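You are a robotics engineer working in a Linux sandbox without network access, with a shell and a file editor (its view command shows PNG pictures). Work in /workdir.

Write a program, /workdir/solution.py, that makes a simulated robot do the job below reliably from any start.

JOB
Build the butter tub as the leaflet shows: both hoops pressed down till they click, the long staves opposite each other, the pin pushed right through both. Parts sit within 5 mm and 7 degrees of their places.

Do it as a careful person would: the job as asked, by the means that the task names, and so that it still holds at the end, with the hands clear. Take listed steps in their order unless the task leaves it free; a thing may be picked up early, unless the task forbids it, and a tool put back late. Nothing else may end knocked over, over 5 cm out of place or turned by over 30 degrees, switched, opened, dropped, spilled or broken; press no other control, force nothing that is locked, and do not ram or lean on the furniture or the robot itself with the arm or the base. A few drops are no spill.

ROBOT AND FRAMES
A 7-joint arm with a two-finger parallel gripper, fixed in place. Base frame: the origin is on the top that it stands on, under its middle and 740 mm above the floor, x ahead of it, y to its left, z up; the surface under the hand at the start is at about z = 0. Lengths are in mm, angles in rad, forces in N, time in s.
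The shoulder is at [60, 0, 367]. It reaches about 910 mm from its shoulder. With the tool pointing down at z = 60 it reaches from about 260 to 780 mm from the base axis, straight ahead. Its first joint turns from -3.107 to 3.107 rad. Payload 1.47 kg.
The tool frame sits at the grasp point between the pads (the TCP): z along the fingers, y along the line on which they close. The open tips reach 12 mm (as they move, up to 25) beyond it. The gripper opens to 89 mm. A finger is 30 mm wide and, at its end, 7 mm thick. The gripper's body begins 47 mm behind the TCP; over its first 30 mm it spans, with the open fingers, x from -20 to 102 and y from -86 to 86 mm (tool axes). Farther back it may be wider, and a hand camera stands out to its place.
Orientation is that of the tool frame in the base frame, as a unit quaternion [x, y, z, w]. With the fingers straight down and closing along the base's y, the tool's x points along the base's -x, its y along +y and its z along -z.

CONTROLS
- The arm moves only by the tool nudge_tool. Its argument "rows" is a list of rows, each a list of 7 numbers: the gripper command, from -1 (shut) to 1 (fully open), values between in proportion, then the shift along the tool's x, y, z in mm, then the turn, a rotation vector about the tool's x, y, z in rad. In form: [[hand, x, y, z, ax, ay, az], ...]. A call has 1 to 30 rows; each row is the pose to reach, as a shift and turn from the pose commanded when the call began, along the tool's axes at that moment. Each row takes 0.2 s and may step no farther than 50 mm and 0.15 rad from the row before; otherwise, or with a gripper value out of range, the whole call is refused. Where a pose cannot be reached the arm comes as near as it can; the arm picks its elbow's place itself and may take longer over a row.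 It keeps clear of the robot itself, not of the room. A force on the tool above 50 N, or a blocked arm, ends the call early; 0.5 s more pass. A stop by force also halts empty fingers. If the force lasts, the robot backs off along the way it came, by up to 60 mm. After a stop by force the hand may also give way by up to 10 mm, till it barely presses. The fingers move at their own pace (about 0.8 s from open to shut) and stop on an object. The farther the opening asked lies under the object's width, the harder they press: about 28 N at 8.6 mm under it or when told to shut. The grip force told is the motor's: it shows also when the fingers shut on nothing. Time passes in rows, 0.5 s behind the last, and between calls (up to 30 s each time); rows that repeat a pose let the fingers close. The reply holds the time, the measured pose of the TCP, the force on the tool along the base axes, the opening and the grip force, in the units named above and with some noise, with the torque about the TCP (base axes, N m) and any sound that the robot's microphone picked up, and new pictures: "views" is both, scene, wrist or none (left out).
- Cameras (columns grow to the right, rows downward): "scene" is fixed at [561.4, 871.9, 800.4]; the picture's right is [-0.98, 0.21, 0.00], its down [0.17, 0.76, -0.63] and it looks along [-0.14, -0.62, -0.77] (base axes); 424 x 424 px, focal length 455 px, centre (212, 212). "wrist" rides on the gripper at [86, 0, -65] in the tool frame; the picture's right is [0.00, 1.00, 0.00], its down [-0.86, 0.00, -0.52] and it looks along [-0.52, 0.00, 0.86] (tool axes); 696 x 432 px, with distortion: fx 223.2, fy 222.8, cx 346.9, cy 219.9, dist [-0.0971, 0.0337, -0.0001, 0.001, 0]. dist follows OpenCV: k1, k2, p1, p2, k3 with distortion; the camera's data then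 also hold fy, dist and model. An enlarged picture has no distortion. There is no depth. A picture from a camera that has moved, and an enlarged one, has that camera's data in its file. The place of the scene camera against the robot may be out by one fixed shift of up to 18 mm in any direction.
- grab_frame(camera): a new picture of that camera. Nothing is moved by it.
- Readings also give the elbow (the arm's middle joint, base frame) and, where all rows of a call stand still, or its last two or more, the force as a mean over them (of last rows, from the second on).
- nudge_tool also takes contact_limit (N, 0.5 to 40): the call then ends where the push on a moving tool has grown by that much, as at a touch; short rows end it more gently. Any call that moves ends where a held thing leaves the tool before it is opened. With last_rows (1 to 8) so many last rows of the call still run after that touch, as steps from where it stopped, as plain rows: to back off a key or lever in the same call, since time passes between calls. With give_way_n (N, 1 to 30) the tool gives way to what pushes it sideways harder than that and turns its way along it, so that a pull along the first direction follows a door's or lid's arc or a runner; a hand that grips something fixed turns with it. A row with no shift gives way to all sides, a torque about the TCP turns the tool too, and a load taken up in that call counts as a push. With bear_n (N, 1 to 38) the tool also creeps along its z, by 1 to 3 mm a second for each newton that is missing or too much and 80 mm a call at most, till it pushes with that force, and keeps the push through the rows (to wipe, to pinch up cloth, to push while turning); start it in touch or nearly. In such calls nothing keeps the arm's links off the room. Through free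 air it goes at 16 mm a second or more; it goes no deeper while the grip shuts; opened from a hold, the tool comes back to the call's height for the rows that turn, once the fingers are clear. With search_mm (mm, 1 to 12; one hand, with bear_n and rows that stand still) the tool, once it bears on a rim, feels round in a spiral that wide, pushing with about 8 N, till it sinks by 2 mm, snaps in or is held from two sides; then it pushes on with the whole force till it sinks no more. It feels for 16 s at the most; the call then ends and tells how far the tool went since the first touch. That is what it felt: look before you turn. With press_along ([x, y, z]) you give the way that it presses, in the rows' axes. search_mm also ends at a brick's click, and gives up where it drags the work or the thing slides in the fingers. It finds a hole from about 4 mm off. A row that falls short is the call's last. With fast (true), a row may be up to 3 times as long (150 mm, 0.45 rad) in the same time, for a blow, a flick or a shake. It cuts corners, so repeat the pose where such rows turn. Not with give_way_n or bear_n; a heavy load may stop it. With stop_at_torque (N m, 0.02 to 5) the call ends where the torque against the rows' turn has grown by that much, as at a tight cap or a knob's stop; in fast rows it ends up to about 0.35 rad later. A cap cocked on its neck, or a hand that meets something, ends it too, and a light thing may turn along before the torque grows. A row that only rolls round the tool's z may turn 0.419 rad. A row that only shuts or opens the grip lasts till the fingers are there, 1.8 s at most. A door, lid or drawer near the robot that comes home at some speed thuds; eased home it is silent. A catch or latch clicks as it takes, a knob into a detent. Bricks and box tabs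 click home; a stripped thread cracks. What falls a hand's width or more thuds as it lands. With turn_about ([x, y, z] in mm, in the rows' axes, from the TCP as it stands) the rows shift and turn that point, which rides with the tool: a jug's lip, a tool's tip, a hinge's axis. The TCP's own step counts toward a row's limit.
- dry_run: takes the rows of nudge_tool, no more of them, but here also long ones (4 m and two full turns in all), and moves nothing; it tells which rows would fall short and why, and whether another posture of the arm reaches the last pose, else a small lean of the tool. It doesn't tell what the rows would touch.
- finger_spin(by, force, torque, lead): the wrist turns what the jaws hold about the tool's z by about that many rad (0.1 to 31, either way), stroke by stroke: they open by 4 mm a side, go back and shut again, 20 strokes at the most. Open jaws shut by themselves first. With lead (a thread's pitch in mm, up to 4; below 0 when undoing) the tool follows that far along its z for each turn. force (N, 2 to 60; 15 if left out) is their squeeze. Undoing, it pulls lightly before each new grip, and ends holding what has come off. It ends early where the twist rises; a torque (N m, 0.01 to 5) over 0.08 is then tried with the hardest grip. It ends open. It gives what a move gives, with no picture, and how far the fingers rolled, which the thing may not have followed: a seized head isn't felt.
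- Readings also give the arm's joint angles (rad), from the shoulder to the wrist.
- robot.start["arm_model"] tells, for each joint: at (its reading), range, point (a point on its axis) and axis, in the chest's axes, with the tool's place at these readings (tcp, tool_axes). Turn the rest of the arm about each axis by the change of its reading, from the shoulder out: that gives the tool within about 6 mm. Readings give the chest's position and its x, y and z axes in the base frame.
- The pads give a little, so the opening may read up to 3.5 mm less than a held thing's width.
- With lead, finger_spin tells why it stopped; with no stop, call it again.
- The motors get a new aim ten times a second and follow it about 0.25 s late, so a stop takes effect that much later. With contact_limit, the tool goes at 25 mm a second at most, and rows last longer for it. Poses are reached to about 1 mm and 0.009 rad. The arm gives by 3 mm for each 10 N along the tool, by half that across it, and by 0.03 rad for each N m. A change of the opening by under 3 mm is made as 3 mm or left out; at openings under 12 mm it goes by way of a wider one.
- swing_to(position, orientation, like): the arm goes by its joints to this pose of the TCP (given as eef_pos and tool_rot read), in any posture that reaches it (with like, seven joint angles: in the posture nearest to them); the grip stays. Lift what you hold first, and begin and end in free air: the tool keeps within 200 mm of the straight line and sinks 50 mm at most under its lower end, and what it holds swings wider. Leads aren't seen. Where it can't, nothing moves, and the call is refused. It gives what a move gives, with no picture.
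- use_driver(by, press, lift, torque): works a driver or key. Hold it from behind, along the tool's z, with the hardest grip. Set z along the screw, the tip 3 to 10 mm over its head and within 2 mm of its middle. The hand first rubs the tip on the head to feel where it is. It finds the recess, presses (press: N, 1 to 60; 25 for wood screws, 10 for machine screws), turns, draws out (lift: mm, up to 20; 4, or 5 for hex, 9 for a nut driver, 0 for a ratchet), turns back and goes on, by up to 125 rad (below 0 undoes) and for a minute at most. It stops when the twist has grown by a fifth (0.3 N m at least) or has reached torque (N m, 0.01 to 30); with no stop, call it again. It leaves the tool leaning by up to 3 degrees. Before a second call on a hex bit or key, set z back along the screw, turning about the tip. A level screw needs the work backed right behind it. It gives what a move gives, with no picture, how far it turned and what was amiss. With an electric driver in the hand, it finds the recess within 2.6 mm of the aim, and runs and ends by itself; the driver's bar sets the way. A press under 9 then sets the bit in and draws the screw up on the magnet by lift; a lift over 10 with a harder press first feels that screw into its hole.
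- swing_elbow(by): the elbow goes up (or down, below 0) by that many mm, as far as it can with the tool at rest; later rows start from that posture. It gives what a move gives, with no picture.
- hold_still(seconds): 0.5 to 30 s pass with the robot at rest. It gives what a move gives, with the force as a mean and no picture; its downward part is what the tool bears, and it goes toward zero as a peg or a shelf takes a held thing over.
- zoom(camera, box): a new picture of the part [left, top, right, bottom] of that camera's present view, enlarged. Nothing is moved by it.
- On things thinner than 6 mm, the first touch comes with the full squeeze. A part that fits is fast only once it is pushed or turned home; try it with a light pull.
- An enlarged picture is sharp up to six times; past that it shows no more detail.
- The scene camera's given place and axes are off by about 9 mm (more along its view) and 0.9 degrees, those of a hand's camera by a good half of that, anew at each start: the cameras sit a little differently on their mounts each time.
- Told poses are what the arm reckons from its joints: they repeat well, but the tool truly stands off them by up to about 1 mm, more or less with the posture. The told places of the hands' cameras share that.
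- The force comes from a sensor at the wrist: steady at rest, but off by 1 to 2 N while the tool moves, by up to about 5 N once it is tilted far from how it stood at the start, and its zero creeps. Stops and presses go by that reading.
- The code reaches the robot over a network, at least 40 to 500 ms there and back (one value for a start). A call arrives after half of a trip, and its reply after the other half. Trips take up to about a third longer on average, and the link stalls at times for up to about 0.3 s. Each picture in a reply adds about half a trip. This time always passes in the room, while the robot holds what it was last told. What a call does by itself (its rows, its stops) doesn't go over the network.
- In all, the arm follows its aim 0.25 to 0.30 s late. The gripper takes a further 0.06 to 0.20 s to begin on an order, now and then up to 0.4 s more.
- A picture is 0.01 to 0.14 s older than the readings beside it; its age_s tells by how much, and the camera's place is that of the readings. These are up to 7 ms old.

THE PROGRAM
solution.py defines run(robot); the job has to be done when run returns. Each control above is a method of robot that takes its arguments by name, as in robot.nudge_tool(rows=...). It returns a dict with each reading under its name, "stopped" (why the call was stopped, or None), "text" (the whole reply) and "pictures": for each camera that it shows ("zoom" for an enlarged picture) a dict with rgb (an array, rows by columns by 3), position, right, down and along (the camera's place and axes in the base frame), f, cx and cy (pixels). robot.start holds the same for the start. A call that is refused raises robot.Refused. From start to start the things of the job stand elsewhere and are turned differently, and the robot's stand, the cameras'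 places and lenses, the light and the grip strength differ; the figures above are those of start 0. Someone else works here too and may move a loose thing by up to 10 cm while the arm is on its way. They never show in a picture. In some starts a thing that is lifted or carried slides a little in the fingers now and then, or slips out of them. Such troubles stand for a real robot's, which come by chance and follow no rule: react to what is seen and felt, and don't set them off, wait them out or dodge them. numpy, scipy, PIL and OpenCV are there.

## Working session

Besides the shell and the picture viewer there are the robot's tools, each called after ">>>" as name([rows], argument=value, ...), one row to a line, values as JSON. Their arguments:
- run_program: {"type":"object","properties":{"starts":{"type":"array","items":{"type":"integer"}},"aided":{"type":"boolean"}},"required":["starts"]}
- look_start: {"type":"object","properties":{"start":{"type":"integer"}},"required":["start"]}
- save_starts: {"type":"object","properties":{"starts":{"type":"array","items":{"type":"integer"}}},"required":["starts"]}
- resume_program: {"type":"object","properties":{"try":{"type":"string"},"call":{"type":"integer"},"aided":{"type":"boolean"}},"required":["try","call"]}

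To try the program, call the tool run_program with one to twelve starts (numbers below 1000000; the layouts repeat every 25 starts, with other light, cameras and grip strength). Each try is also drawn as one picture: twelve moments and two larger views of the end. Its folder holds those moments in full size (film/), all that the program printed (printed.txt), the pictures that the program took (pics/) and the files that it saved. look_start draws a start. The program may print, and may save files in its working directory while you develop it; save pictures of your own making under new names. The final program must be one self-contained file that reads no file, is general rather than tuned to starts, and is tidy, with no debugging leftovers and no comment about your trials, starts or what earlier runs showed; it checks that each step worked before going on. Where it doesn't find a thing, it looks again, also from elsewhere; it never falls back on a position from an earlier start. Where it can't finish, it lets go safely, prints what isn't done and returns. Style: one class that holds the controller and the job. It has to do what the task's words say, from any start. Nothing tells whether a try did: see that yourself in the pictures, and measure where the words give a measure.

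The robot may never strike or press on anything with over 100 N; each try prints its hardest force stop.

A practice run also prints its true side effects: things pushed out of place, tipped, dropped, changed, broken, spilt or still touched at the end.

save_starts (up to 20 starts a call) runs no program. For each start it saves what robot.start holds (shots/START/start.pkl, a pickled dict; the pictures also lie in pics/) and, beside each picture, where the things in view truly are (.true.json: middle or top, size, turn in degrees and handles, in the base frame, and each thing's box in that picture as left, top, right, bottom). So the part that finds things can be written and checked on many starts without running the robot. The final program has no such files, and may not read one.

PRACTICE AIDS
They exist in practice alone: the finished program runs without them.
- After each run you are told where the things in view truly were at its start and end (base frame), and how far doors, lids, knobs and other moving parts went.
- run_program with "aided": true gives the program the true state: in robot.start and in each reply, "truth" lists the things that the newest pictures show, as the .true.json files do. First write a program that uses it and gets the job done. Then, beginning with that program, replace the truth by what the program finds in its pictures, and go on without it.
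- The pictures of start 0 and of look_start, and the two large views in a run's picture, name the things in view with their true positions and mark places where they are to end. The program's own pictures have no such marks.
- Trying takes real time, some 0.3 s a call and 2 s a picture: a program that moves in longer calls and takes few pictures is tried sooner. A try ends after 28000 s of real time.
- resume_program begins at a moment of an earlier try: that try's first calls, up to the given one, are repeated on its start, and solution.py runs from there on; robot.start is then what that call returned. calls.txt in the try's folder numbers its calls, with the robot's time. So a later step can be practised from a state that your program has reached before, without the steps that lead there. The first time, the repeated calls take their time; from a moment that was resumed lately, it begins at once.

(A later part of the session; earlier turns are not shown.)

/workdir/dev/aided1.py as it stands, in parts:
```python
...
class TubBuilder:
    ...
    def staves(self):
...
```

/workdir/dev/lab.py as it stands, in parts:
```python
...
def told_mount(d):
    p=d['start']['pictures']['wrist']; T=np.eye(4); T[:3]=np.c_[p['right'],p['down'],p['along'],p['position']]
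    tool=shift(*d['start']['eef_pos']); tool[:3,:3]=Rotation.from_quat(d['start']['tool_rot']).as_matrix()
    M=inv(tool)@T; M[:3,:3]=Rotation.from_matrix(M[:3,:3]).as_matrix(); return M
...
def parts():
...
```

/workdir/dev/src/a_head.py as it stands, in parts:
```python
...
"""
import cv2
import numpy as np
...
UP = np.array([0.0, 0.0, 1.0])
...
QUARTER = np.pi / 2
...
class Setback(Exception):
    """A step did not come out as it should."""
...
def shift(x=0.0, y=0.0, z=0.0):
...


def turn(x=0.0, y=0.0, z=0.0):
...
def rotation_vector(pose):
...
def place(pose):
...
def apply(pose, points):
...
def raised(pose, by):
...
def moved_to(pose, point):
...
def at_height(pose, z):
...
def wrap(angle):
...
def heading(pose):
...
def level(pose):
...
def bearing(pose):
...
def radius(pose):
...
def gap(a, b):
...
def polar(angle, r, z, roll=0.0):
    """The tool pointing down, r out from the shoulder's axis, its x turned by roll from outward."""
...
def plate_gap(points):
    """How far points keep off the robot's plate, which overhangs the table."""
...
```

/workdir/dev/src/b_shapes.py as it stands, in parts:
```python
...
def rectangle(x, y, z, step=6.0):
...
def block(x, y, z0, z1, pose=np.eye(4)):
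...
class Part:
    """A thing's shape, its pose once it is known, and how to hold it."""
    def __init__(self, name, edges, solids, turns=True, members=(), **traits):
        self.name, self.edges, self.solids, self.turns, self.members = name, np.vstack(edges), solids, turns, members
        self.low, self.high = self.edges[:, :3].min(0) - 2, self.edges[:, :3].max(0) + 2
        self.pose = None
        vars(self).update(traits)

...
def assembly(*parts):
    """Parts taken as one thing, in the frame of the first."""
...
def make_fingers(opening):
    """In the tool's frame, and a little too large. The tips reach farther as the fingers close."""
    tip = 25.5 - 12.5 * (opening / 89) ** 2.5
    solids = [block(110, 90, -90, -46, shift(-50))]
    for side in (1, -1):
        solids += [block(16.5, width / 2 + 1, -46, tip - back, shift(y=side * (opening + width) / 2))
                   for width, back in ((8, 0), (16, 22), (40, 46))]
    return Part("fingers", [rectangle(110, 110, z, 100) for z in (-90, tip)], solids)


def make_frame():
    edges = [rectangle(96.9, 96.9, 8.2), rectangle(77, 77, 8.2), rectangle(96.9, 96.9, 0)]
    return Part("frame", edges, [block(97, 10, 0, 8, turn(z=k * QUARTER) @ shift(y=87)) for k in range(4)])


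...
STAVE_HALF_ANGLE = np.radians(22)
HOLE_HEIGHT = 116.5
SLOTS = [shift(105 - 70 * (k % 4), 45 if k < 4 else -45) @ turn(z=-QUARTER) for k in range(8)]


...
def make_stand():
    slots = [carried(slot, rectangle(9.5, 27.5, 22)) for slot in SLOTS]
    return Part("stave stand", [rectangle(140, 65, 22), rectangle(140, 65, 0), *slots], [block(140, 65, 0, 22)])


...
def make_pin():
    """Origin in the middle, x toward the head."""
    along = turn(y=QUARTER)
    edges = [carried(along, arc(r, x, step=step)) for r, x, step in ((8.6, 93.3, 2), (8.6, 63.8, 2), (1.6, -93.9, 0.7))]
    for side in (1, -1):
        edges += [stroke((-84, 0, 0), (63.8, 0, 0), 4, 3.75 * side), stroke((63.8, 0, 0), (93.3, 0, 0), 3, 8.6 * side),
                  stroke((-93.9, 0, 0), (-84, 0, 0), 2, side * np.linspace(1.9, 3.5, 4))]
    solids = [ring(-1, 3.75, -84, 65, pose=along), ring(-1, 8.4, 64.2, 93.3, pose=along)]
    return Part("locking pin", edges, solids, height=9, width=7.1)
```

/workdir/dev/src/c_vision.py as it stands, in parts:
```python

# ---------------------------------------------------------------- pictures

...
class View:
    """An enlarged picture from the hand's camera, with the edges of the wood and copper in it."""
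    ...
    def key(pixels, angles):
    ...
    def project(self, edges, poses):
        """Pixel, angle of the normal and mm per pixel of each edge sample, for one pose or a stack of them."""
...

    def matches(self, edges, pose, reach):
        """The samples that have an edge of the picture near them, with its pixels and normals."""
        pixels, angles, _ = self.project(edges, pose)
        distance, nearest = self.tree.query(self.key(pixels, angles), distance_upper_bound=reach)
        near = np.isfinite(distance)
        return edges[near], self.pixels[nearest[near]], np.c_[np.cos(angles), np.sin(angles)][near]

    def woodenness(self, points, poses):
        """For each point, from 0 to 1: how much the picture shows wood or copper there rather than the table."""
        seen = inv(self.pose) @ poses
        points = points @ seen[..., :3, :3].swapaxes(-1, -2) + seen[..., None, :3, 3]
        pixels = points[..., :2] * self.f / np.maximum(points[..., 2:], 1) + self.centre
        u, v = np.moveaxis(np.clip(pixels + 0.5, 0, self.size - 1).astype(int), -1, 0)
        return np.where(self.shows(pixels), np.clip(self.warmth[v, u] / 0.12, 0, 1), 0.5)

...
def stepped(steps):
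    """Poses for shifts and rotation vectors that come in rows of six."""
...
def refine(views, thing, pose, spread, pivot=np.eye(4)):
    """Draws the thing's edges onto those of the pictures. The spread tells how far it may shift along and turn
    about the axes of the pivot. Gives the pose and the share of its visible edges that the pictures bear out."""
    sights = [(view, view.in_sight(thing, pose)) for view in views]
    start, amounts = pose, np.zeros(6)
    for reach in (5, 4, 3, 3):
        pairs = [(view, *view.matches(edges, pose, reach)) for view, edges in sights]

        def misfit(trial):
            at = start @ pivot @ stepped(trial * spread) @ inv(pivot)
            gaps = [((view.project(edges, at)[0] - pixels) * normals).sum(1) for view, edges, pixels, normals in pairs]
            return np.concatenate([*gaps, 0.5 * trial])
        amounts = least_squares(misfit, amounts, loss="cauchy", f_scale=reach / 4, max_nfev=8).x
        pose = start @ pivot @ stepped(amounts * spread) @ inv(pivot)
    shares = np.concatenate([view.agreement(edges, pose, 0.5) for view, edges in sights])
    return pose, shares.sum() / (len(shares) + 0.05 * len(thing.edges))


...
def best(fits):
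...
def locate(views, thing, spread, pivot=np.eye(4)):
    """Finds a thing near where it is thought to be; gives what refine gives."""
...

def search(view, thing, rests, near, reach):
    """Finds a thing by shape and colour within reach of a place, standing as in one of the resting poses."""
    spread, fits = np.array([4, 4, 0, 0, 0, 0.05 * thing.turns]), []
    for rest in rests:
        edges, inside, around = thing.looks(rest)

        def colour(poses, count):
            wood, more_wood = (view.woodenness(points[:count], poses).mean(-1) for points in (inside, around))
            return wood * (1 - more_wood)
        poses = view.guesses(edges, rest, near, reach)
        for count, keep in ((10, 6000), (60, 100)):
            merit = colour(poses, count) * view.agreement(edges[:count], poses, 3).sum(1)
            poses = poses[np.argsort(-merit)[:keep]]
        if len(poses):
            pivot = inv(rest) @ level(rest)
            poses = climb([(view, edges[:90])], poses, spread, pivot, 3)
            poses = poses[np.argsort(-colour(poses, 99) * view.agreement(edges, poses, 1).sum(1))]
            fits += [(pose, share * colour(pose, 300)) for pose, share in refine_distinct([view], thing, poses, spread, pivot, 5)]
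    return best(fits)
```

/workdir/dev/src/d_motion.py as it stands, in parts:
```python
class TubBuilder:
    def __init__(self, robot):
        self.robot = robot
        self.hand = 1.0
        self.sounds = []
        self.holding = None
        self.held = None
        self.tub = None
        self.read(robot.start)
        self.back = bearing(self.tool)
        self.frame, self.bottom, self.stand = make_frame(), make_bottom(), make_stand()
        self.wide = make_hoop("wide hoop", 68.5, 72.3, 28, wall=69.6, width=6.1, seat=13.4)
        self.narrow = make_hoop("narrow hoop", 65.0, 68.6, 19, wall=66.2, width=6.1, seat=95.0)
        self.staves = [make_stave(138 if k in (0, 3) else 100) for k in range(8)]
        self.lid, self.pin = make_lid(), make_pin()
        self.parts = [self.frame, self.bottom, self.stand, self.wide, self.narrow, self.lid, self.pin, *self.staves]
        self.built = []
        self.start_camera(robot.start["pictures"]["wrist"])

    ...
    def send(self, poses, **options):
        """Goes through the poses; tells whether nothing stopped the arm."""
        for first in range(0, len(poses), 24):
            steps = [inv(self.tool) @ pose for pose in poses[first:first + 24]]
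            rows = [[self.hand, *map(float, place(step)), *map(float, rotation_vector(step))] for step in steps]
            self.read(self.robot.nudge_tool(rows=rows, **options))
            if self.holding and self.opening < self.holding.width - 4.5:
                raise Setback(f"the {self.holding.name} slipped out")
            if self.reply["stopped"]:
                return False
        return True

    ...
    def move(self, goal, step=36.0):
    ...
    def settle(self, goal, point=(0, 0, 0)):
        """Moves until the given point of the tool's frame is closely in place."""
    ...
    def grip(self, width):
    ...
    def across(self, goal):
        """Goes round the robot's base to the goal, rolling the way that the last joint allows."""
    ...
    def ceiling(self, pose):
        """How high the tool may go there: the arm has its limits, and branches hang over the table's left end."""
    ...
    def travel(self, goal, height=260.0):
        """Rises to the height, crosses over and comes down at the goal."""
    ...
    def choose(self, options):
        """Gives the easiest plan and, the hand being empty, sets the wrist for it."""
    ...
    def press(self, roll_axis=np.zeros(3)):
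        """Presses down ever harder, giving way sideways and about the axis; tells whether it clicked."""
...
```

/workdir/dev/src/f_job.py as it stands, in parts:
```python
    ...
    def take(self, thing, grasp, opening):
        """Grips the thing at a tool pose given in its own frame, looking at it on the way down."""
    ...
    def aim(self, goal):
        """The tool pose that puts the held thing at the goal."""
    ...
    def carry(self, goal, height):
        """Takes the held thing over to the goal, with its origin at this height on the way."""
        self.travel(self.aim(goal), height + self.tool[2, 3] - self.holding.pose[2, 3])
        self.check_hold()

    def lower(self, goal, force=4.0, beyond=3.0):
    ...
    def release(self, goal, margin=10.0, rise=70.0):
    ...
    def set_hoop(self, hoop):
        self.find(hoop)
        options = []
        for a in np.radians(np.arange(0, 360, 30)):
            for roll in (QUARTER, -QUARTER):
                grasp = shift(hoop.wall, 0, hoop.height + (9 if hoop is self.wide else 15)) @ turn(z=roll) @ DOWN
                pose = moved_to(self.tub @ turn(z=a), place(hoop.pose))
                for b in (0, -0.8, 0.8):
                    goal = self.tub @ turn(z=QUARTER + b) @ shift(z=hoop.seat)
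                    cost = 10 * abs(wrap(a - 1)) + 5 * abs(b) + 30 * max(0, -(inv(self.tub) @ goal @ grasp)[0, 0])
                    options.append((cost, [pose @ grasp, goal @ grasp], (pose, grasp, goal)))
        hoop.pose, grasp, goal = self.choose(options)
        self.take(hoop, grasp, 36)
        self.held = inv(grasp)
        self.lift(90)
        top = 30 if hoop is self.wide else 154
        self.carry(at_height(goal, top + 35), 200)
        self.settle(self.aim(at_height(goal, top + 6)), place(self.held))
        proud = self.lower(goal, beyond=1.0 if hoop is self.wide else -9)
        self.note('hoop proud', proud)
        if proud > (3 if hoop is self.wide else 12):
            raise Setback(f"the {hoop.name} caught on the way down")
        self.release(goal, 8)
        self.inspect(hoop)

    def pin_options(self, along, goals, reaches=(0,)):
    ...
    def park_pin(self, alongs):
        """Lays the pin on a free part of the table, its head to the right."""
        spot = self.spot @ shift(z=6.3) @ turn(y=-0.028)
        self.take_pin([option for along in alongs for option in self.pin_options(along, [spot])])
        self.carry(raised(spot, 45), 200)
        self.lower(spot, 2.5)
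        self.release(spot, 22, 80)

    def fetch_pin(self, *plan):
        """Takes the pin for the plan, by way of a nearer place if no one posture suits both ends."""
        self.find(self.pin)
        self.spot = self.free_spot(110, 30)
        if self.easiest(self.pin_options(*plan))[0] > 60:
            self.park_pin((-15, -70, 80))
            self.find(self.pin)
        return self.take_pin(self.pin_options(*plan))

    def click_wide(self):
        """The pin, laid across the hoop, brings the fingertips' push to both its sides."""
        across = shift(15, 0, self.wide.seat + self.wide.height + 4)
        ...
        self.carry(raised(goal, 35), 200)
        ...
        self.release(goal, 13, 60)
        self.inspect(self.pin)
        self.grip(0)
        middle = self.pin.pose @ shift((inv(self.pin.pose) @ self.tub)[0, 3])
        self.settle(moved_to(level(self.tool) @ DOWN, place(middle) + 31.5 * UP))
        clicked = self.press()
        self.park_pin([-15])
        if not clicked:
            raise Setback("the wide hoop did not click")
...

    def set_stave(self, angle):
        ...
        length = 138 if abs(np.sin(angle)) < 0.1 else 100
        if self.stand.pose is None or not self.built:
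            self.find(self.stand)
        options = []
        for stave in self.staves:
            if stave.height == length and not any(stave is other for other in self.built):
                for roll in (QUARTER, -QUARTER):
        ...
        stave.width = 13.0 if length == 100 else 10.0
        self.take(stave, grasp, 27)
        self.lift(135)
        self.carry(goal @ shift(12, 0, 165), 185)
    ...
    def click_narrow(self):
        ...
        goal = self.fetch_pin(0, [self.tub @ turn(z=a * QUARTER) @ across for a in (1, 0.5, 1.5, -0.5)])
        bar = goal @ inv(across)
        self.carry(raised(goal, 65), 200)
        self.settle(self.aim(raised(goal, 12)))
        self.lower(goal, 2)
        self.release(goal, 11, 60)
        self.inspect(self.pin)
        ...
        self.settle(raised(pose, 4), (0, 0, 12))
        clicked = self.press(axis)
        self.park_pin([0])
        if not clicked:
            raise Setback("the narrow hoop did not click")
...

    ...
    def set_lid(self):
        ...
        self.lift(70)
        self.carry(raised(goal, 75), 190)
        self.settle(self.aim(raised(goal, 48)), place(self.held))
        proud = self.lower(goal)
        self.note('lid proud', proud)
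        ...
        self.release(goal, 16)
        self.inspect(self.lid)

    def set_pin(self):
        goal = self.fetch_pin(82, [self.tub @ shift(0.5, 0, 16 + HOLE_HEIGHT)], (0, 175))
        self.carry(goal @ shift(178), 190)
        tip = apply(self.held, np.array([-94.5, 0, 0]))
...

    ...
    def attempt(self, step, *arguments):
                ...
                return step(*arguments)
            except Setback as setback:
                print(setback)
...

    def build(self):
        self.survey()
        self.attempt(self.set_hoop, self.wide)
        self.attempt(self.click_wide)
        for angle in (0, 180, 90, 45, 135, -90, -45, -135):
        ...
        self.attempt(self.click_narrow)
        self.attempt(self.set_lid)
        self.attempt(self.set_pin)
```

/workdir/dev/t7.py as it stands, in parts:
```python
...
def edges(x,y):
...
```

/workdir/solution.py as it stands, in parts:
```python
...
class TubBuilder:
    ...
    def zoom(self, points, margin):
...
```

```bash
cd /workdir/dev; python - <<'E'
s=open('src/c_vision.py').read()
old=s[s.index('    start, amounts = pose'):s.index('    shares = np.concatenate')]
new='''    start, amounts, probes = pose @ pivot, np.zeros(6), 1e-3 * np.eye(7, 6, -1)
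    for reach in (5, 5, 4, 4, 3, 3, 3, 3):
        poses = start @ stepped((amounts + probes) * spread) @ inv(pivot)
        gaps = np.hstack([view.gaps(edges, poses, reach) for view, edges in sights])
        slopes = (gaps[1:] - gaps[0]) / 1e-3
        weighted = 0.4 * slopes / (1 + (3 * gaps[0] / reach) ** 2)
        amounts -= np.linalg.solve(weighted @ slopes.T + np.eye(6), weighted @ gaps[0] + amounts)
    pose = start @ stepped(amounts * spread) @ inv(pivot)
'''
s=s.replace(old,new)
old=s[s.index('    def matches'):s.index('    def woodenness')]
new='''    def gaps(self, edges, poses, reach):
        """In pixels, for each pose: how far the samples lie off the picture's edges that are near them in the first."""
        pixels, angles, _ = self.project(edges, poses)
        distance, nearest = self.tree.query(self.key(pixels[0], angles[0]), distance_upper_bound=reach)
        near = np.isfinite(distance)
        return ((pixels[:, near] - self.pixels[nearest[near]]) * np.c_[np.cos(angles[0]), np.sin(angles[0])][near]).sum(-1)

'''
s=s.replace(old,new)
s+='''

def calibrate(views, thing):
    """From views of one thing on the table: how the camera sits off its told place, and the thing's pose."""
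    marks, sightings = thing.edges[::10], []
    for view in views:
        pose, _ = locate([view], thing, (10, 10, 6, 0.01, 0.01, 0.03))
        pose, share = refine([view], thing, pose, (8, 8, 8, 0.05, 0.05, 0.05))
        if share > 0.5:
            sightings.append((view, view.project(marks, pose)[0]))
    if len(sightings) < 4:
        raise Setback("the frame was not seen well enough to check the camera")

    def unpacked(values):
        return stepped(values[:6]), thing.pose @ shift(*values[6:8]) @ turn(z=values[8])

    def misfit(values):
        correction, pose = unpacked(values)
        return np.ravel([view.project(marks, view.pose @ inv(view.pose @ correction) @ pose)[0] - pixels
                         for view, pixels in sightings])
    return unpacked(least_squares(misfit, np.zeros(9), x_scale="jac", loss="soft_l1").x)
'''
s=s.replace('''def search(view, thing, rests, near, reach):
    """Finds a thing by shape and colour within reach of a place, standing as in one of the resting poses."""''','''def search(view, thing, near, reach):
    """Finds a thing by shape and colour within reach of a place, standing as in one of its resting poses."""''').replace('for rest in rests:','for rest in thing.rests:')
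open('src/c_vision.py','w').write(s)
s=open('src/b_shapes.py').read()
s=s.replace('''        self.pose = None
''','''        self.pose, self.rests = None, [np.eye(4)]
''')
s=s.replace('''    return Part("locking pin", edges, solids, height=9, width=7.1)''','''    return Part("locking pin", edges, solids, height=9, width=7.1, rests=[PIN_ON_TABLE, shift(z=22)])''')
s=s.replace('HOLE_HEIGHT = 116.5\n','HOLE_HEIGHT = 116.5\nPIN_ON_TABLE = shift(z=6.3) @ turn(y=-0.028)\n')
s=s.replace('''def make_frame():''','''def make_plate():
    return Part("plate", [rectangle(131, 137, z, 100) for z in (65, 100)], [block(131, 137, 65, 100)], pose=np.eye(4))


def make_frame():''')
s=s.replace('''[block(140, 65, 0, 22)])''','''[block(140, 65, 0, 22)], height=146)''')
s=s.replace('''    tip = 25.5 - 12.5 * (opening / 89) ** 2.5''','''    tip = 25.5 - 12.5 * (max(opening, 0) / 89) ** 2.5''').replace('((8, 0), (16, 22), (40, 46))','((9, 0), (18, 20), (40, 46))')
open('src/b_shapes.py','w').write(s)
s=open('src/d_motion.py').read()
s=s.replace('68.5, 72.3, 28','68.5, 72.2, 28').replace('65.0, 68.6, 19','65.0, 68.4, 19')
s=s.replace('''            if self.holding and self.opening < self.holding.width - 4.5:
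                raise Setback(f"the {self.holding.name} slipped out")''','''            if self.holding and (self.opening < self.holding.width - 4.5 or "left the tool" in self.reply["text"]):
                lost, self.holding = self.holding, None
                raise Setback(f"the {lost.name} slipped out")''')
s=s.replace('''        self.built = []
''','''        self.built, self.overviews = [], []
''')
open('src/d_motion.py','w').write(s)
E
grep -h "left the" ../runs/046_start49/log.txt | cut -c1-200
cat > src/e_eyes.py <<'E'

    # ------------------------------------------------------------ seeing

    def start_camera(self, picture):
        self.lens = picture
        told = np.eye(4)
        told[:3] = np.c_[picture["right"], picture["down"], picture["along"], picture["position"]]
        self.camera = inv(self.tool) @ told
        self.mount = inv(moved_to(told, place(self.tool))) @ told

    def look(self, thing=None, margin=15.0):
        """A picture from the hand: all that it sees, or the thing with a margin round it."""
        size = np.array(self.lens["rgb"].shape[1::-1])
        box = np.r_[0, 0, size]
        if thing:
            points = apply(inv(self.tool @ self.camera) @ thing.pose, thing.edges[:, :3])
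            depth = np.maximum(points[:, 2:], 20)
            square = np.minimum(((points[:, :2] / depth) ** 2).sum(1, keepdims=True), 3)
            bent = points[:, :2] * (1 + self.lens["dist"][0] * square + self.lens["dist"][1] * square ** 2)
            low, high = ((bent + m) * self.lens["f"] / depth + (self.lens["cx"], self.lens["cy"]) for m in (-margin, margin))
            box = np.r_[np.clip(low.min(0), 0, size - 60), np.clip(high.max(0), 60, size)]
        reply = self.robot.zoom(camera="wrist", box=box.astype(float).tolist())
        view = View(reply["pictures"]["zoom"], self.tool, self.mount)
        view.obstacles = [(make_fingers(self.opening), self.tool)]
        view.obstacles += [(part, part.pose) for part in (make_plate(), *self.parts) if part.pose is not None]
        self.note('look', view, reply, thing)
        return view

    def survey(self):
        """Finds the frame with the tub's bottom, checks the camera on it, and takes left and right from the stand."""
        self.frame.pose = self.bottom.pose = np.eye(4)
        base = assembly(self.frame, self.bottom)
        self.frame.pose = self.bottom.pose = None
        self.move(at_height(self.tool, 320))
        for swing in (0, -0.9, 0.9, -1.7, 1.7):
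            self.across(polar(self.back + swing, 350, 320))
            base.pose, merit = search(self.look(), base, place(self.tool), 450)
            self.note('frame merit', merit)
            if merit > 0.2:
                break
        else:
            raise Setback("the tub's bottom is nowhere to be seen")
        self.back, r = bearing(base.pose), max(radius(base.pose), 300)
        self.set_wrist(0)
        views = []
        for swing, z, roll in ((-0.7, 320, 0), (-0.2, 250, -1.9), (0, 190, -0.8), (0, 190, 0.8), (0.2, 250, 1.9), (0.7, 320, 0)):
            self.travel(polar(self.back + swing, r + 80 * abs(swing), z, roll), z)
            views.append(self.look(base, 20))
            if z > 300:
                self.overviews.append(self.look())
        correction, pose = calibrate(views, base)
        self.note('mount', place(correction), rotation_vector(correction) * 1000)
        self.mount, self.camera = self.mount @ correction, self.camera @ correction
        for view in views + self.overviews:
            view.pose = view.pose @ correction
        self.frame.pose = pose
        self.bottom.pose, _ = refine(views, self.bottom, pose, (1, 1, 0, 0, 0, 0))
        self.tub = self.bottom.pose
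        self.find(self.stand)
        self.tub = min((self.tub @ turn(z=k * QUARTER) for k in range(4)), key=lambda tub: (inv(tub) @ self.stand.pose)[0, 3])
        self.back = heading(self.tub) + QUARTER

    def stocked_stand(self, pose):
        """The stand at this pose, taken as one thing with the staves that are still in it."""
        self.stand.pose = pose
        for stave in self.stock:
            stave.pose = pose @ SLOTS[self.staves.index(stave)] @ shift(1, 0, 8)
        return assembly(self.stand, *self.stock)

    def look_over(self, spot, height):
        """Takes the empty hand to where it sees the spot well."""
        poses = [polar(bearing(spot), r, height, roll) for r in range(260, 660, 20) for roll in (-QUARTER, QUARTER)]
        pose = self.choose([(0.15 * gap(pose, spot) + abs(wrap(heading(pose) - heading(self.tool))), [pose], pose)
                            for pose in poses])
        self.travel(at_height(pose, min(height, self.ceiling(pose))))

    def find(self, thing):
        """Looks for a thing where it was last seen, then all over the table."""
        shape = thing
        last = thing.pose
        if thing is self.stand:
            shape = self.stocked_stand(np.eye(4))
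            for part in shape.members:
                part.pose = None
        if last is None:
            last, merit = best(search(view, shape, place(view.pose), 450) for view in self.overviews)
            self.note('guess', thing.name, merit)
            last = last if merit > 0.2 else None
        spots = [self.tub @ shift(x, y) for x in (-480, -240, 200, 400) for y in (-100, 80)]
        spots.sort(key=lambda spot: -min(gap(spot, view.pose) for view in self.overviews) if last is None else gap(spot, last))
        if last is not None:
            spots.insert(0, last)
        height = 270 if thing is self.stand else 200
        for spot in spots:
            self.look_over(spot, height)
            self.overviews = [*self.overviews[-5:], self.look()]
            pose, merit = search(self.overviews[-1], shape, place(spot), 280)
            self.note('search', thing.name, merit)
            if merit > 0.17:
                if gap(pose, spot) > 110:
                    self.look_over(pose, height)
                if self.confirm(thing, shape, pose):
                    return
        thing.pose = None
        raise Setback(f"the {thing.name} is nowhere to be seen")

    def confirm(self, thing, shape, pose):
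        """Takes a closer look at a likely place, weighing the thing against what it could be mistaken for."""
        shape.pose = pose
        view = self.look(shape, 20)
        rivals = [pose @ turn(z=np.pi)] if thing in (self.stand, self.pin) else []
        if thing is self.pin:
            eye = place(view.pose)
            for rest in thing.rests:
                point = eye + (place(pose) - eye) * (rest[2, 3] - eye[2]) / (pose[2, 3] - eye[2])
                rivals.append(moved_to(level(pose) @ rest, point))
        fits = []
        for shape.pose in (pose, *rivals):
            fits.append(locate([view], shape, (4, 4, 0, 0, 0, 0.03 * shape.turns), inv(shape.pose) @ level(shape.pose)))
        shape.pose, share = best(fits)
        self.note('confirm', thing.name, [round(f[1], 2) for f in fits])
        if thing is self.wide or thing is self.narrow:
            other = copy(self.narrow if thing is self.wide else self.wide)
            other.pose, other.members = thing.pose, [thing]
            self.note('other hoop', locate([view], other, (4, 4, 0, 0, 0, 0))[1])
            if locate([view], other, (4, 4, 0, 0, 0, 0))[1] > share:
                return False
        if thing is self.stand:
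            self.stocked_stand(shape.pose)
        return share > 0.5

    def track(self, thing):
        """Looks again at a thing that the hand is nearing."""
        view, spread = self.look(thing), 5
        if thing in self.stock:
            pose, share = locate([view], self.stocked_stand(self.stand.pose), (4, 4, 0, 0, 0, 0.02))
            self.stocked_stand(pose if share > 0.45 else self.stand.pose)
            view.obstacles = [(part, at if part.pose is None else part.pose) for part, at in view.obstacles]
            spread = 1.5
            self.note('stand share', share)
        pose, share = locate([view], thing, (spread, spread, 0, 0, 0, 0.04 * thing.turns), inv(thing.pose) @ level(thing.pose))
        self.note('track', thing, pose, share)
        if share < 0.5:
            raise Setback(f"the {thing.name} is no longer where it was")
        thing.pose = pose

    def check_hold(self):
        """Sees how the held thing lies between the pads; tells whether it has slid."""
        thing, pivot = self.holding, inv(self.held)
        view = self.look(thing, 25)
        steady = refine([view], thing, thing.pose, (0.5, 0.5, 0.5, 0.005, 0.005, 0.005), pivot)
        shifted = locate([view], thing, (5, 0.5, 8, 0.01, 0.1, 0.01), pivot)
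        slid = shifted[1] > steady[1] + 0.07
        pose, share = shifted if slid else steady
        self.note('hold', thing, pose, share, steady[1], shifted[1])
        if share < 0.4:
            raise Setback(f"the {thing.name} does not lie in the hand as it should")
        thing.pose, self.held = pose, inv(self.tool) @ pose
        return slid

    def sight_tub(self):
        """How far the tub is off its known place as the arm now stands: the arm's errors vary with its posture."""
        tub = assembly(self.bottom, self.frame, *self.built)
        pose, share = refine([self.look(tub, 5)], tub, tub.pose, (1, 1, 0, 0, 0, 0))
        self.note('tub', (inv(self.tub) @ pose)[:2, 3], share)
        return pose @ inv(tub.pose) if share > 0.4 else np.eye(4)

    def inspect(self, thing, spread=(2, 2, 1, 0.01, 0.01, 0.02)):
        """Checks that a thing just let go is where it was put."""
        pose, share = locate([self.look(thing)], thing, spread)
        self.note('inspect', thing, pose, share)
        if share < 0.45 or norm(place(pose) - place(thing.pose)) > 6:
            raise Setback(f"the {thing.name} did not stay where it was put")
        thing.pose = pose

    def free_spot(self):
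        """Bare table for the pin to lie on, clear of what is tall and within easy reach."""
        patch = np.array([(x, y, 0.0) for x in range(-110, 121, 10) for y in range(-40, 41, 10)])
        spots = np.array([self.tub @ shift(x, y) for x in range(-460, 461, 20) for y in range(-180, 161, 20)])
        cover = np.min([view.woodenness(patch, spots) for view in self.overviews[-3:]], axis=0).mean(1)
        tall = cKDTree(np.vstack([apply(part.pose, part.edges[:, :3])[:, :2] for part in (self.stand, self.frame)]))

        def cost(k):
            ends = [spots[k] @ shift(x) for x in (-30, 80, 170)]
            points = np.array([place(end) for end in ends])
            x, y = (inv(self.tub) @ spots[k])[:2, 3]
            reach = sum(max(0, 320 - radius(end), radius(end) - 500) for end in ends[:2])
            crowding = max(0, 95 - tall.query(points[:, :2])[0].min()) + max(0, 60 - plate_gap(points).min())
            by_leaflet = max(0, min(y - 60, 330 - x))
            return 3000 * cover[k] + reach + 3 * (crowding + by_leaflet) + 0.03 * np.hypot(x - 250, y)
        k = min(range(len(spots)), key=cost)
        self.note('spot', (inv(self.tub) @ spots[k])[:2, 3], cost(k), cover[k], radius(spots[k]))
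        return spots[k]
E
sed -i 's/^import cv2/from copy import copy\n\nimport cv2/' src/a_head.py
python - <<'E'
s=open('/workdir/dev/src/d_motion.py').read()
s=s.replace("self.built, self.overviews = [], []","self.stock, self.built, self.overviews = list(self.staves), [], []")
open('/workdir/dev/src/d_motion.py','w').write(s)
s=open('/workdir/dev/src/f_job.py').read()
s=s.replace('''        self.carry(at_height(goal, top + 35), 200)
''','''        self.carry(at_height(goal, top + 35), 200)
        goal = self.sight_tub() @ goal
''')
s=s.replace('''        self.release(goal, 8)
        self.inspect(hoop)''','''        self.release(goal, 8)
        self.inspect(hoop, (2, 2, 1, 0.01, 0.01, 0))
        self.built.append(hoop)''')
s=s.replace("self.spot @ shift(z=6.3) @ turn(y=-0.028)","self.spot @ PIN_ON_TABLE").replace("self.free_spot(110, 30)","self.free_spot()")
s=s.replace("self.inspect(self.pin)\n        self.grip(0)","self.inspect(self.pin, (3, 3, 0, 0, 0, 0.03))\n        self.grip(0)")
s=s.replace("self.inspect(self.pin)\n        options = []","self.inspect(self.pin, (3, 3, 0, 0, 0, 0.03))\n        self.note('pin on narrow', (inv(bar) @ self.pin.pose)[:3, 3])\n        options = []")
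s=s.replace("""        clicked = self.press()
""","""        clicked = self.press()
        self.pin.pose = raised(self.pin.pose, -1.4 * clicked)
""").replace("""        clicked = self.press(axis)
""","""        clicked = self.press(axis)
        self.pin.pose = raised(self.pin.pose, -1.5 * clicked)
""")
s=s.replace('''        if self.stand.pose is None or not self.built:
            self.find(self.stand)
        options = []
        for stave in self.staves:
            if stave.height == length and not any(stave is other for other in self.built):''','''        if self.stand_in_doubt:
            self.find(self.stand)
        options = []
        for stave in self.stock:
            if stave.height == length:''')
s=s.replace('''        self.take(stave, grasp, 27)
''','''        self.stand_in_doubt = True
        self.take(stave, grasp, 27)
        self.stand_in_doubt = False
        self.stock.remove(stave)
''')
s=s.replace('''        self.check_hold()
        self.settle(self.aim(goal @ shift(5, 0, 32))''','''        goal = self.sight_tub() @ goal
        self.check_hold()
        self.settle(self.aim(goal @ shift(5, 0, 32))''')
s=s.replace('''        self.carry(raised(goal, 65), 200)
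''','''        self.carry(raised(goal, 65), 200)
        goal = self.sight_tub() @ goal
        bar = goal @ inv(across)
''').replace('''        bar = goal @ inv(across)
        self.carry(raised(goal, 65)''','''        self.carry(raised(goal, 65)''')
s=s.replace('''        self.carry(raised(goal, 75), 190)
''','''        self.carry(raised(goal, 75), 190)
        goal = self.sight_tub() @ goal
''')
s=s.replace('''        self.inspect(self.lid)
''','''        self.inspect(self.lid)
        self.built.append(self.lid)
''')
s=s.replace('''    def set_pin(self):
        goal = self.fetch_pin(82, [self.tub @ shift(0.5, 0, 16 + HOLE_HEIGHT)], (0, 175))
''','''    def pin_line(self):
        """Where the pin belongs, from the holes of the long staves as they stand."""
        view, holes = self.look(assembly(self.lid, *self.built[1:3])), []
        for stave in self.built[1:3]:
            pose, share = locate([view], stave, (1, 2, 0, 0.005, 0.005, 0.02))
            self.note('ear', stave, pose, share)
            holes.append(apply(pose if share > 0.4 else stave.pose, HOLE_HEIGHT * UP))
        return shift(*np.mean(holes, axis=0)) @ turn(z=np.arctan2(*(holes[0] - holes[1])[1::-1])) @ shift(0.5)

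    def set_pin(self):
        goal = self.fetch_pin(82, [self.line_of_holes], (0, 175))
''')
s=s.replace('''        self.attempt(self.set_lid)
''','''        self.attempt(self.set_lid)
        self.line_of_holes = self.pin_line()
''')
s=s.replace('''        self.survey()
''','''        self.survey()
        self.stand_in_doubt = False
''')
s=s.replace("except Setback as setback:","except (Setback, self.robot.Refused) as setback:")
open('/workdir/dev/src/f_job.py','w').write(s)
E
cat > src/z_dev.py <<'E'

import pickle, traceback, builtins, time
np.set_printoptions(precision=1, suppress=True, linewidth=170)
LINES = []
def print(*a): LINES.append(' '.join(map(str, a)))
class Dev(TubBuilder):
    def __init__(self, robot):
        self.log = []; self.truth = []; self.calls = 0
        super().__init__(robot)
    def true_of(self, thing, pose):
        ts = sorted([t for t in self.truth if t['name'] == thing.name], key=lambda t: norm((t['centre'] - place(pose))[:2]))
        if not ts: return ''
        t = ts[0]; mid = np.array([-1.0, 0, thing.height / 2]) if thing.name.endswith('stave') else np.array([0, 0, 0 if thing is self.pin else thing.height / 2])
        e = pose[:3, :3].T @ (apply(pose, mid) - t['centre'])
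        return f"err {e} tilt {np.degrees(np.arccos(min(1, pose[2, 2]))):.0f}/{t['tilt']}" + (' BAD' if norm(e) > 3 else '')
    def note(self, *a):
        if a[0] == 'look':
            view, reply, thing = a[1:]; self.truth = reply.get('truth', []); p = dict(reply['pictures']['zoom'])
            p['rgb'] = cv2.imencode('.png', p['rgb'])[1]
            self.log.append(dict(name=thing and thing.name, index=self.parts.index(thing) if thing in self.parts else None, pic=p, truth=self.truth, tool=self.tool, opening=self.opening, mount=self.mount,
                poses=[p.pose for p in self.parts], held=self.held if self.holding else None, tub=self.tub, joints=self.joints, kind=traceback.extract_stack()[-3].name, clock=self.reply['clock']))
            return
        if len(a) > 2 and isinstance(a[1], Part):
            thing, pose = a[1:3]; d = inv(thing.pose) @ pose
            a = (a[0], thing.name, 'd', place(d), np.degrees(rotation_vector(d)), *[round(float(x), 2) for x in a[3:]], self.true_of(thing, pose))
        print(f'  [{len(self.log) - 1} t{self.reply["clock"]:.0f}]', *[round(float(x), 2) if isinstance(x, float) else x for x in a])
    def read(self, reply):
        super().read(reply)
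        for l in reply['text'].split('\n'):
            if l.startswith(('heard', 'out of')) or l.startswith('stopped') and 'as was asked' not in l: print('   !!', l[:200], place(self.tool), self.joints, self.opening)
    def set_wrist(self, f):
        super().set_wrist(f); print('  wrist', f, self.joints)
    def check_hold(self):
        slid = super().check_hold()
        if slid: print('EVENT slide', self.holding.name)
        return slid
def run(robot):
    b = Dev(robot)
    try: b.build(); print('DONE', b.reply['clock'])
    except Setback as e:
        print('FAILED', e); b.look(); print('TRUTH', robot.grab_frame(camera='scene').get('truth'))
    except Exception: print('CRASH', traceback.format_exc())
    pickle.dump(dict(start={k: v for k, v in robot.start.items()}, log=b.log), open('log.pkl', 'wb'))
    open('log.txt', 'w').write('\n'.join(LINES) + '\n'); builtins.print([l[:60] for l in LINES if l.startswith(('FAIL', 'DONE', 'CRASH'))])
E
cat > mk.sh <<'E'
#!/bin/bash
cd /workdir/dev/src; cat a_head.py b_shapes.py c_vision.py d_motion.py e_eyes.py f_job.py ${1:-z_dev.py} > ../../solution.py; python -m py_compile ../../solution.py && python -m pyflakes ../../solution.py 2>/dev/null; wc -l ../../solution.py
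E
chmod +x mk.sh; ./mk.sh
```

```text
   !! stopped in row 1: the held thing left the tool; the commanded pose is now the measured one [315.9  41.6 273.8] [ 0.13 -0.72  0.03  2.81  0.03  1.05 -2.05] 0.0
1204 ../../solution.py
```

>>> run_program(starts=[53,51], aided=true)

```text
start 53: the program ran to its end; ended at 580 s after 430 calls; force stops 0; side effects: bt stave1 is still touched; bt hoop top is still touched; picture: runs/047_start53/film.png
truly, at the start (base frame, mm): long stave middle [559.0, 129.0, 77.0], turned -138.0 degrees; short stave middle [499.0, 195.0, 58.0], turned -138.0 degrees; short stave middle [447.0, 149.0, 58.0], turned -138.0 degrees; short stave middle [395.0, 102.0, 58.0], turned -138.0 degrees; long stave middle [403.0, -12.0, 77.0], turned -138.0 degrees; short stave middle [342.0, 55.0, 58.0], turned -138.0 degrees; short stave middle [507.0, 82.0, 58.0], turned -138.0 degrees; short stave middle [455.0, 35.0, 58.0], turned -138.0 degrees; tub lid middle [740.0, 252.0, 17.0], turned -28.0 degrees; locking pin middle [166.0, -378.0, 22.0], turned -135.0 degrees; wide hoop middle [135.0, -228.0, 14.0], turned -148.0 degrees; narrow hoop middle [-54.0, -325.0, 10.0], turned -125.0 degrees; pin rest middle [168.0, -376.0, 12.0], turned -135.0 degrees; tub leaflet middle [553.0, -191.0, 133.0], turned -144.0 degrees; juniper billet middle [241.0, -594.0, 28.0], turned -137.0 degrees; tub bottom middle [283.0, -99.0, 15.0], turned -135.0 degrees
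truly, at the end (base frame, mm): long stave middle [326.0, -57.0, 85.0], turned 134.0 degrees; short stave middle [325.0, -140.0, 66.0], turned 45.0 degrees; short stave middle [342.0, -99.0, 66.0], turned 89.0 degrees; short stave middle [224.0, -99.0, 66.0], turned -90.0 degrees; long stave middle [242.0, -140.0, 85.0], turned -45.0 degrees; short stave middle [284.0, -40.0, 66.0], turned -180.0 degrees; short stave middle [283.0, -157.0, 66.0], turned 0.0 degrees; short stave middle [242.0, -57.0, 66.0], turned -135.0 degrees; tub lid middle [740.0, 252.0, 17.0], turned -28.0 degrees; locking pin middle [99.0, -340.0, 7.0], turned -135.0 degrees; wide hoop middle [283.0, -99.0, 26.0], turned -119.0 degrees; narrow hoop middle [283.0, -99.0, 116.0], turned -95.0 degrees; tub bottom middle [283.0, -99.0, 15.0], turned -135.0 degrees; tub leaflet middle [553.0, -191.0, 133.0], turned -144.0 degrees; stave stand middle [450.0, 92.0, 11.0], turned -138.0 degrees; pin rest middle [168.0, -376.0, 12.0], turned -135.0 degrees
['FAILED holding']

start 51: the program ran to its end; ended at 965 s after 561 calls; force stops 0; side effects: bt pin on the floor; bt stand is still touched; picture: runs/047_start51/film.png
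truly, at the start (base frame, mm): long stave middle [397.0, 580.0, 77.0], turned -86.0 degrees; short stave middle [308.0, 573.0, 58.0], turned -86.0 degrees; short stave middle [312.0, 504.0, 58.0], turned -86.0 degrees; short stave middle [317.0, 434.0, 58.0], turned -86.0 degrees; long stave middle [411.0, 370.0, 77.0], turned -86.0 degrees; short stave middle [322.0, 364.0, 58.0], turned -86.0 degrees; short stave middle [402.0, 510.0, 58.0], turned -86.0 degrees; short stave middle [407.0, 440.0, 58.0], turned -86.0 degrees; tub lid middle [168.0, 701.0, 17.0], turned -1.0 degrees; locking pin middle [405.0, -37.0, 22.0], turned -77.0 degrees; wide hoop middle [272.0, 54.0, 14.0], turned -85.0 degrees; narrow hoop middle [205.0, -139.0, 10.0], turned -61.0 degrees; tub bottom middle [270.0, 230.0, 15.0], turned -90.0 degrees; stave stand middle [359.0, 472.0, 11.0], turned -86.0 degrees; tub leaflet middle [565.0, 291.0, 133.0], turned -92.0 degrees
truly, at the end (base frame, mm): long stave middle [271.0, 290.0, 85.0], turned 180.0 degrees; short stave middle [330.0, 230.0, 66.0], turned 90.0 degrees; short stave middle [312.0, 271.0, 66.0], turned 135.0 degrees; short stave middle [229.0, 189.0, 66.0], turned -45.0 degrees; long stave middle [271.0, 170.0, 85.0], turned 0.0 degrees; short stave middle [229.0, 272.0, 66.0], turned -134.0 degrees; short stave middle [312.0, 189.0, 66.0], turned 45.0 degrees; short stave middle [212.0, 230.0, 66.0], turned -90.0 degrees; tub lid middle [168.0, 701.0, 17.0], turned -1.0 degrees; wide hoop middle [270.0, 230.0, 26.0], turned -86.0 degrees; narrow hoop middle [270.0, 230.0, 104.0], turned 0.0 degrees; stave stand middle [359.0, 472.0, 11.0], turned -86.0 degrees; tub leaflet middle [565.0, 291.0, 133.0], turned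 -92.0 degrees; juniper billet middle [590.0, 750.0, 20.0], turned -87.0 degrees; tub bottom middle [270.0, 230.0, 15.0], turned -90.0 degrees
['FAILED the fingers met something on the way to the locking p']
```

```bash
cd /workdir; head -60 runs/047_start53/log.txt | cut -c1-170; echo ...; tail -14 runs/047_start53/log.txt | cut -c1-200
```

```text
  [0 t5] frame merit 0.54
  wrist 0 [-0.4 -0.3  0.   2.3  0.   1.1  1.6]
  [8 t34] mount [ 0.1 -2.4  2.2] [1.8 4.6 1. ]
  [8 t34] guess stave stand 0.42
  [8 t34] choose 1.73 0
  [9 t42] search stave stand 0.33
  [10 t42] confirm stave stand [np.float64(0.68), np.float64(0.29)]
  [10 t42] guess wide hoop 0.67
  [10 t42] choose 10.52 0
  [11 t51] search wide hoop 0.75
  [12 t51] confirm wide hoop [np.float64(0.75)]
  [12 t51] other hoop 0.32
  [12 t51] choose 0.47 0
  [13 t62] track wide hoop d [0.4 0.4 0. ] [ 0.  0. -0.] 0.65 err [-0.1  0.4 -0. ] tilt 0/0
  [14 t63] track wide hoop d [-0.1  0.1  0. ] [ 0.  0. -0.] 0.61 err [-0.2  0.5 -0. ] tilt 0/0
  [15 t70] hold wide hoop d [0.2 0.6 0.1] [ 0.2 -0.1 -0.1] 0.8 0.8 0.81 err [-0.   0.4  0.4] tilt 0/0
  [16 t75] hold wide hoop d [ 0.1  0.1 -0.3] [ 0.1 -0.2 -0. ] 0.84 0.84 0.84 err [0.3 1.1 1. ] tilt 0/1
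  [17 t75] tub [-0.1  0.2] 0.66
  [17 t78] hoop proud 0.01
  [18 t80] inspect wide hoop d [0.2 0.2 0.7] [ 0.2 -0.1  0. ] 0.86 err [-0.   0.8  1.1] tilt 0/0
  [18 t80] guess locking pin 0.66
  [18 t80] choose 1.75 0
  [19 t93] search locking pin 0.66
  [20 t93] confirm locking pin [np.float64(0.69), np.float64(0.45), np.float64(0.72), np.float64(0.69)]
  [20 t93] spot [300.  40.] 1.92 0.0 341.03
  [20 t93] choose 23.85 -1
  wrist -1 [ 0.2  0.5 -1.4  1.8 -2.6 -1.3 -2.1]
  [21 t116] track locking pin d [18.1 -2.7 -0.5] [ 0.  -0.   1.1] 0.61 err [ 17.5  -1.2 -16.2] tilt 2/0 BAD
  [22 t117] track locking pin d [ 2.3  1.6 -0.1] [-0.  -0.  -0.6] 0.61 err [ 19.8   0.6 -16.3] tilt 2/0 BAD
the fingers met something on the way to the locking pin
  [22 t122] choose 5.08 -1
  [23 t125] search locking pin 0.66
  [24 t125] confirm locking pin [np.float64(0.71), np.float64(0.48), np.float64(0.67), np.float64(0.7)]
  [24 t125] spot [300.  40.] 1.92 0.0 341.03
  [24 t125] choose 11.85 -1
  [25 t131] track locking pin d [ 0.4 -0.   0. ] [ 0.   0.  -0.1] 0.8 err [-0.6 -0.6  0. ] tilt 0/0
  [26 t133] track locking pin d [0.2 0.  0. ] [0. 0. 0.] 0.8 err [-0.4 -0.6  0. ] tilt 0/0
  [27 t141] hold locking pin d [ 0.2 -0.2  0. ] [-0.  -0.   0.2] 0.74 0.74 0.75 err [-1.1 -0.2  0.1] tilt 0/0
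  [28 t147] hold locking pin d [0.  0.1 0. ] [ 0. -0.  0.] 0.79 0.79 0.77 err [-0.8  0.   0.2] tilt 0/0
  [29 t154] inspect locking pin d [-0.1 -0.4  0. ] [ 0.   0.  -0.1] 0.8 err [-1.2 -0.8  0.4] tilt 0/0
  [29 t159] press 75.7 [ 0.1  0.2 -0.1 -0.   0.  -0. ]
  [29 t161] press 74.5 [ 0.1  0.3 -0.1 -0.   0.  -0. ]
  [29 t163] press 73.0 [-0.1  0.2  0.5 -0.   0.  -0. ]
  [29 t165] press 72.6 [-0.4  0.4  5.4 -0.1  0.  -0. ]
  [29 t167] press 72.5 [-0.1  0.3  9.2 -0.1 -0.   0. ]
  [29 t169] press 72.0 [-0.2  0.1 14.3 -0.1  0.  -0. ]
  [29 t171] press 71.9 [-0.1 -0.1 18.  -0.1  0.  -0. ]
   !! heard: snap [283.4 -98.4  71.4] [ 0.7  0.9 -1.3  2.7 -1.6 -0.9 -0.1] 0.0
  [29 t172] press 71.4 [-0.2 -0.4 21.8 -0.1  0.   0. ]
  [29 t175] choose 11.87 -1
  [30 t178] track locking pin d [0.1 0.2 0. ] [ 0.  0. -0.] 0.76 err [-0.2 -0.3 -0. ] tilt 0/0
  [31 t179] track locking pin d [ 0.1 -0.   0. ] [0.  0.  0.1] 0.78 err [-0.1 -0.3 -0. ] tilt 0/0
  [32 t186] hold locking pin d [-1.3 -0.3  2.8] [ 0.7 -2.8  0. ] 0.8 0.68 0.8 err [-2.1 -0.2  3.5] tilt 3/0 BAD
EVENT slide locking pin
  [33 t191] hold locking pin d [1.  0.  0.1] [ 0.  -0.1 -0. ] 0.74 0.74 0.79 err [ 0.  -0.4  3.1] tilt 2/1 BAD
  [33 t197] choose 56.48 -1
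  [34 t206] stand share 0.72
  [34 t206] track long stave d [-0.1 -0.   0. ] [ 0.   0.  -0.2] 0.79 err [ 0.3 -0.3 -0. ] tilt 0/0
  [35 t208] stand share 0.69
  [35 t208] track long stave d [-0.2 -0.1  0. ] [ 0.   0.  -0.1] 0.75 err [ 0.1 -0.3 -0. ] tilt 0/0
...
  [90 t532] search narrow hoop 0.73
  [91 t532] confirm narrow hoop [np.float64(0.8)]
  [91 t532] other hoop 0.37
  [91 t532] choose 12.47 0
  wrist 0 [-0.9 -0.3  0.1  2.3  0.   1.1  1.5]
  [92 t557] track narrow hoop d [-0.3 -0.   0. ] [ 0.  0. -0.] 0.63 err [-0.4  0.6 -0.5] tilt 0/0
  [93 t559] track narrow hoop d [-0.3  0.2  0. ] [ 0.  0. -0.] 0.6 err [-0.7  0.8 -0.5] tilt 0/0
  [94 t568] hold narrow hoop d [0.6 0.4 0.5] [-0.2  0.1 -0.1] 0.81 0.81 0.82 err [-0.3  0.1  1. ] tilt 0/0
  [95 t574] hold narrow hoop d [ 0.3 -0.1 -0.4] [-0.  -0.4  0. ] 0.82 0.82 0.83 err [-0.1 -0.   0.9] tilt 0/1
  [96 t574] tub [-0.1  0.3] 0.55
  [96 t580] hoop proud 12.16
the narrow hoop caught on the way down
FAILED holding
TRUTH [{'name': 'long stave', 'centre': [326.0, -57.0, 85.0], 'size': [51.0, 15.0, 138.0], 'yaw': 134.0, 'tilt': 0, 'foot_top_z': [16.0, 154.0]}, {'name': 'short stave', 'centre': [325.0, -140.0, 66.0
```

```bash
cd /workdir; grep -v press runs/047_start51/log.txt | tail -48 | cut -c1-170; grep -c BAD runs/047_*/log.txt
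```

```text
  [101 t773] choose 0 0
   !! heard: snap [248.5 217.4 129.8] [ 0.8 -0.2  0.   3.  -0.2  0.2 -0.7] 89.6
  [101 t818] choose 0 0
  [102 t826] track locking pin d [-0.3  2.3  0. ] [ 0.  -0.   0.3] 0.63 err [ 1.2 -0.5 -1.2] tilt 1/22
  [103 t828] track locking pin d [-2.2  0.9  0. ] [-0.   0.  -0.1] 0.63 err [-1.   0.4 -1.2] tilt 1/22
  [104 t836] hold locking pin d [-0.1  0.  -4.2] [-0.1 -1.7 -0.2] 0.64 0.55 0.64 err [-1.2 -0.3 -4.3] tilt 3/23 BAD
EVENT slide locking pin
   !! heard: thud, thud [ 408.8 -209.7  216.6] [-0.2 -0.  -0.3  2.4  0.   0.8  1. ] 0.0
   !! stopped in row 1: the held thing left the tool; the commanded pose is now the measured one [ 408.8 -209.7  216.6] [-0.2 -0.  -0.3  2.4  0.   0.8  1. ] 0.0
the locking pin slipped out
  [104 t846] choose 1.62 0
  [105 t850] search locking pin 0.26
  [105 t850] choose 0.83 0
  [106 t857] confirm locking pin [np.float64(0.43), np.float64(0.4), np.float64(0.4), np.float64(0.43)]
  [106 t857] choose 0.81 0
  [107 t864] search locking pin 0.28
  [107 t864] choose 1.3 0
  [108 t872] confirm locking pin [np.float64(0.39), np.float64(0.36), np.float64(0.4), np.float64(0.45)]
  [108 t872] choose 15.28 0
  [109 t880] search locking pin 0.19
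  [109 t880] choose 10.61 0
  [110 t888] confirm locking pin [np.float64(0.06), np.float64(0.09), np.float64(0.05), np.float64(0.06)]
  [110 t888] choose 1.82 0
  [111 t895] search locking pin 0.23
  [111 t895] choose 1.83 0
  [112 t902] confirm locking pin [np.float64(0.37), np.float64(0.36), np.float64(0.37), np.float64(0.28)]
  [112 t902] choose 22.29 0
  [113 t908] search locking pin 0.24
  [113 t908] choose 1.38 0
  [114 t914] confirm locking pin [np.float64(0.24), np.float64(0.21), np.float64(0.3), np.float64(0.27)]
  [114 t914] choose 1.73 0
  [115 t921] search locking pin 0.29
  [116 t921] confirm locking pin [np.float64(0.57), np.float64(0.58), np.float64(0.58), np.float64(0.44)]
  [116 t921] spot [-180. -180.] 49.71 0.0 410.88
  [116 t921] choose 3 0
  [117 t935] track locking pin d [12.5  5.1 -0.3] [-0.1  0.  -3.2] 0.42 err [-1098.3   -27.    771.4] tilt 2/23 BAD
the locking pin is no longer where it was
  [117 t938] choose 2.11 0
  [118 t942] search locking pin 0.31
  [118 t942] choose 1.64 0
  [119 t949] confirm locking pin [np.float64(0.55), np.float64(0.52), np.float64(0.53), np.float64(0.27)]
  [119 t949] spot [-180. -180.] 49.71 0.0 410.88
  [119 t949] choose 0 0
  [120 t956] track locking pin d [-5.7  3.6  0.2] [-0.  -0.  -0.2] 0.54 err [1114.9 -105.5  709.4] tilt 2/23 BAD
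  [121 t958] track locking pin d [12.6  0.1 -0.4] [-0.  -0.  -0.1] 0.52 err [1127.6 -104.2  709. ] tilt 2/23 BAD
the fingers met something on the way to the locking pin
FAILED the fingers met something on the way to the locking pin
TRUTH [{'name': 'long stave', 'centre': [271.0, 290.0, 85.0], 'size': [51.0, 15.0, 138.0], 'yaw': 180.0, 'tilt': 0, 'foot_top_z': [16.0, 154.0]}, {'name': 'short stave', 
runs/047_start51/log.txt:5
runs/047_start53/log.txt:4
```

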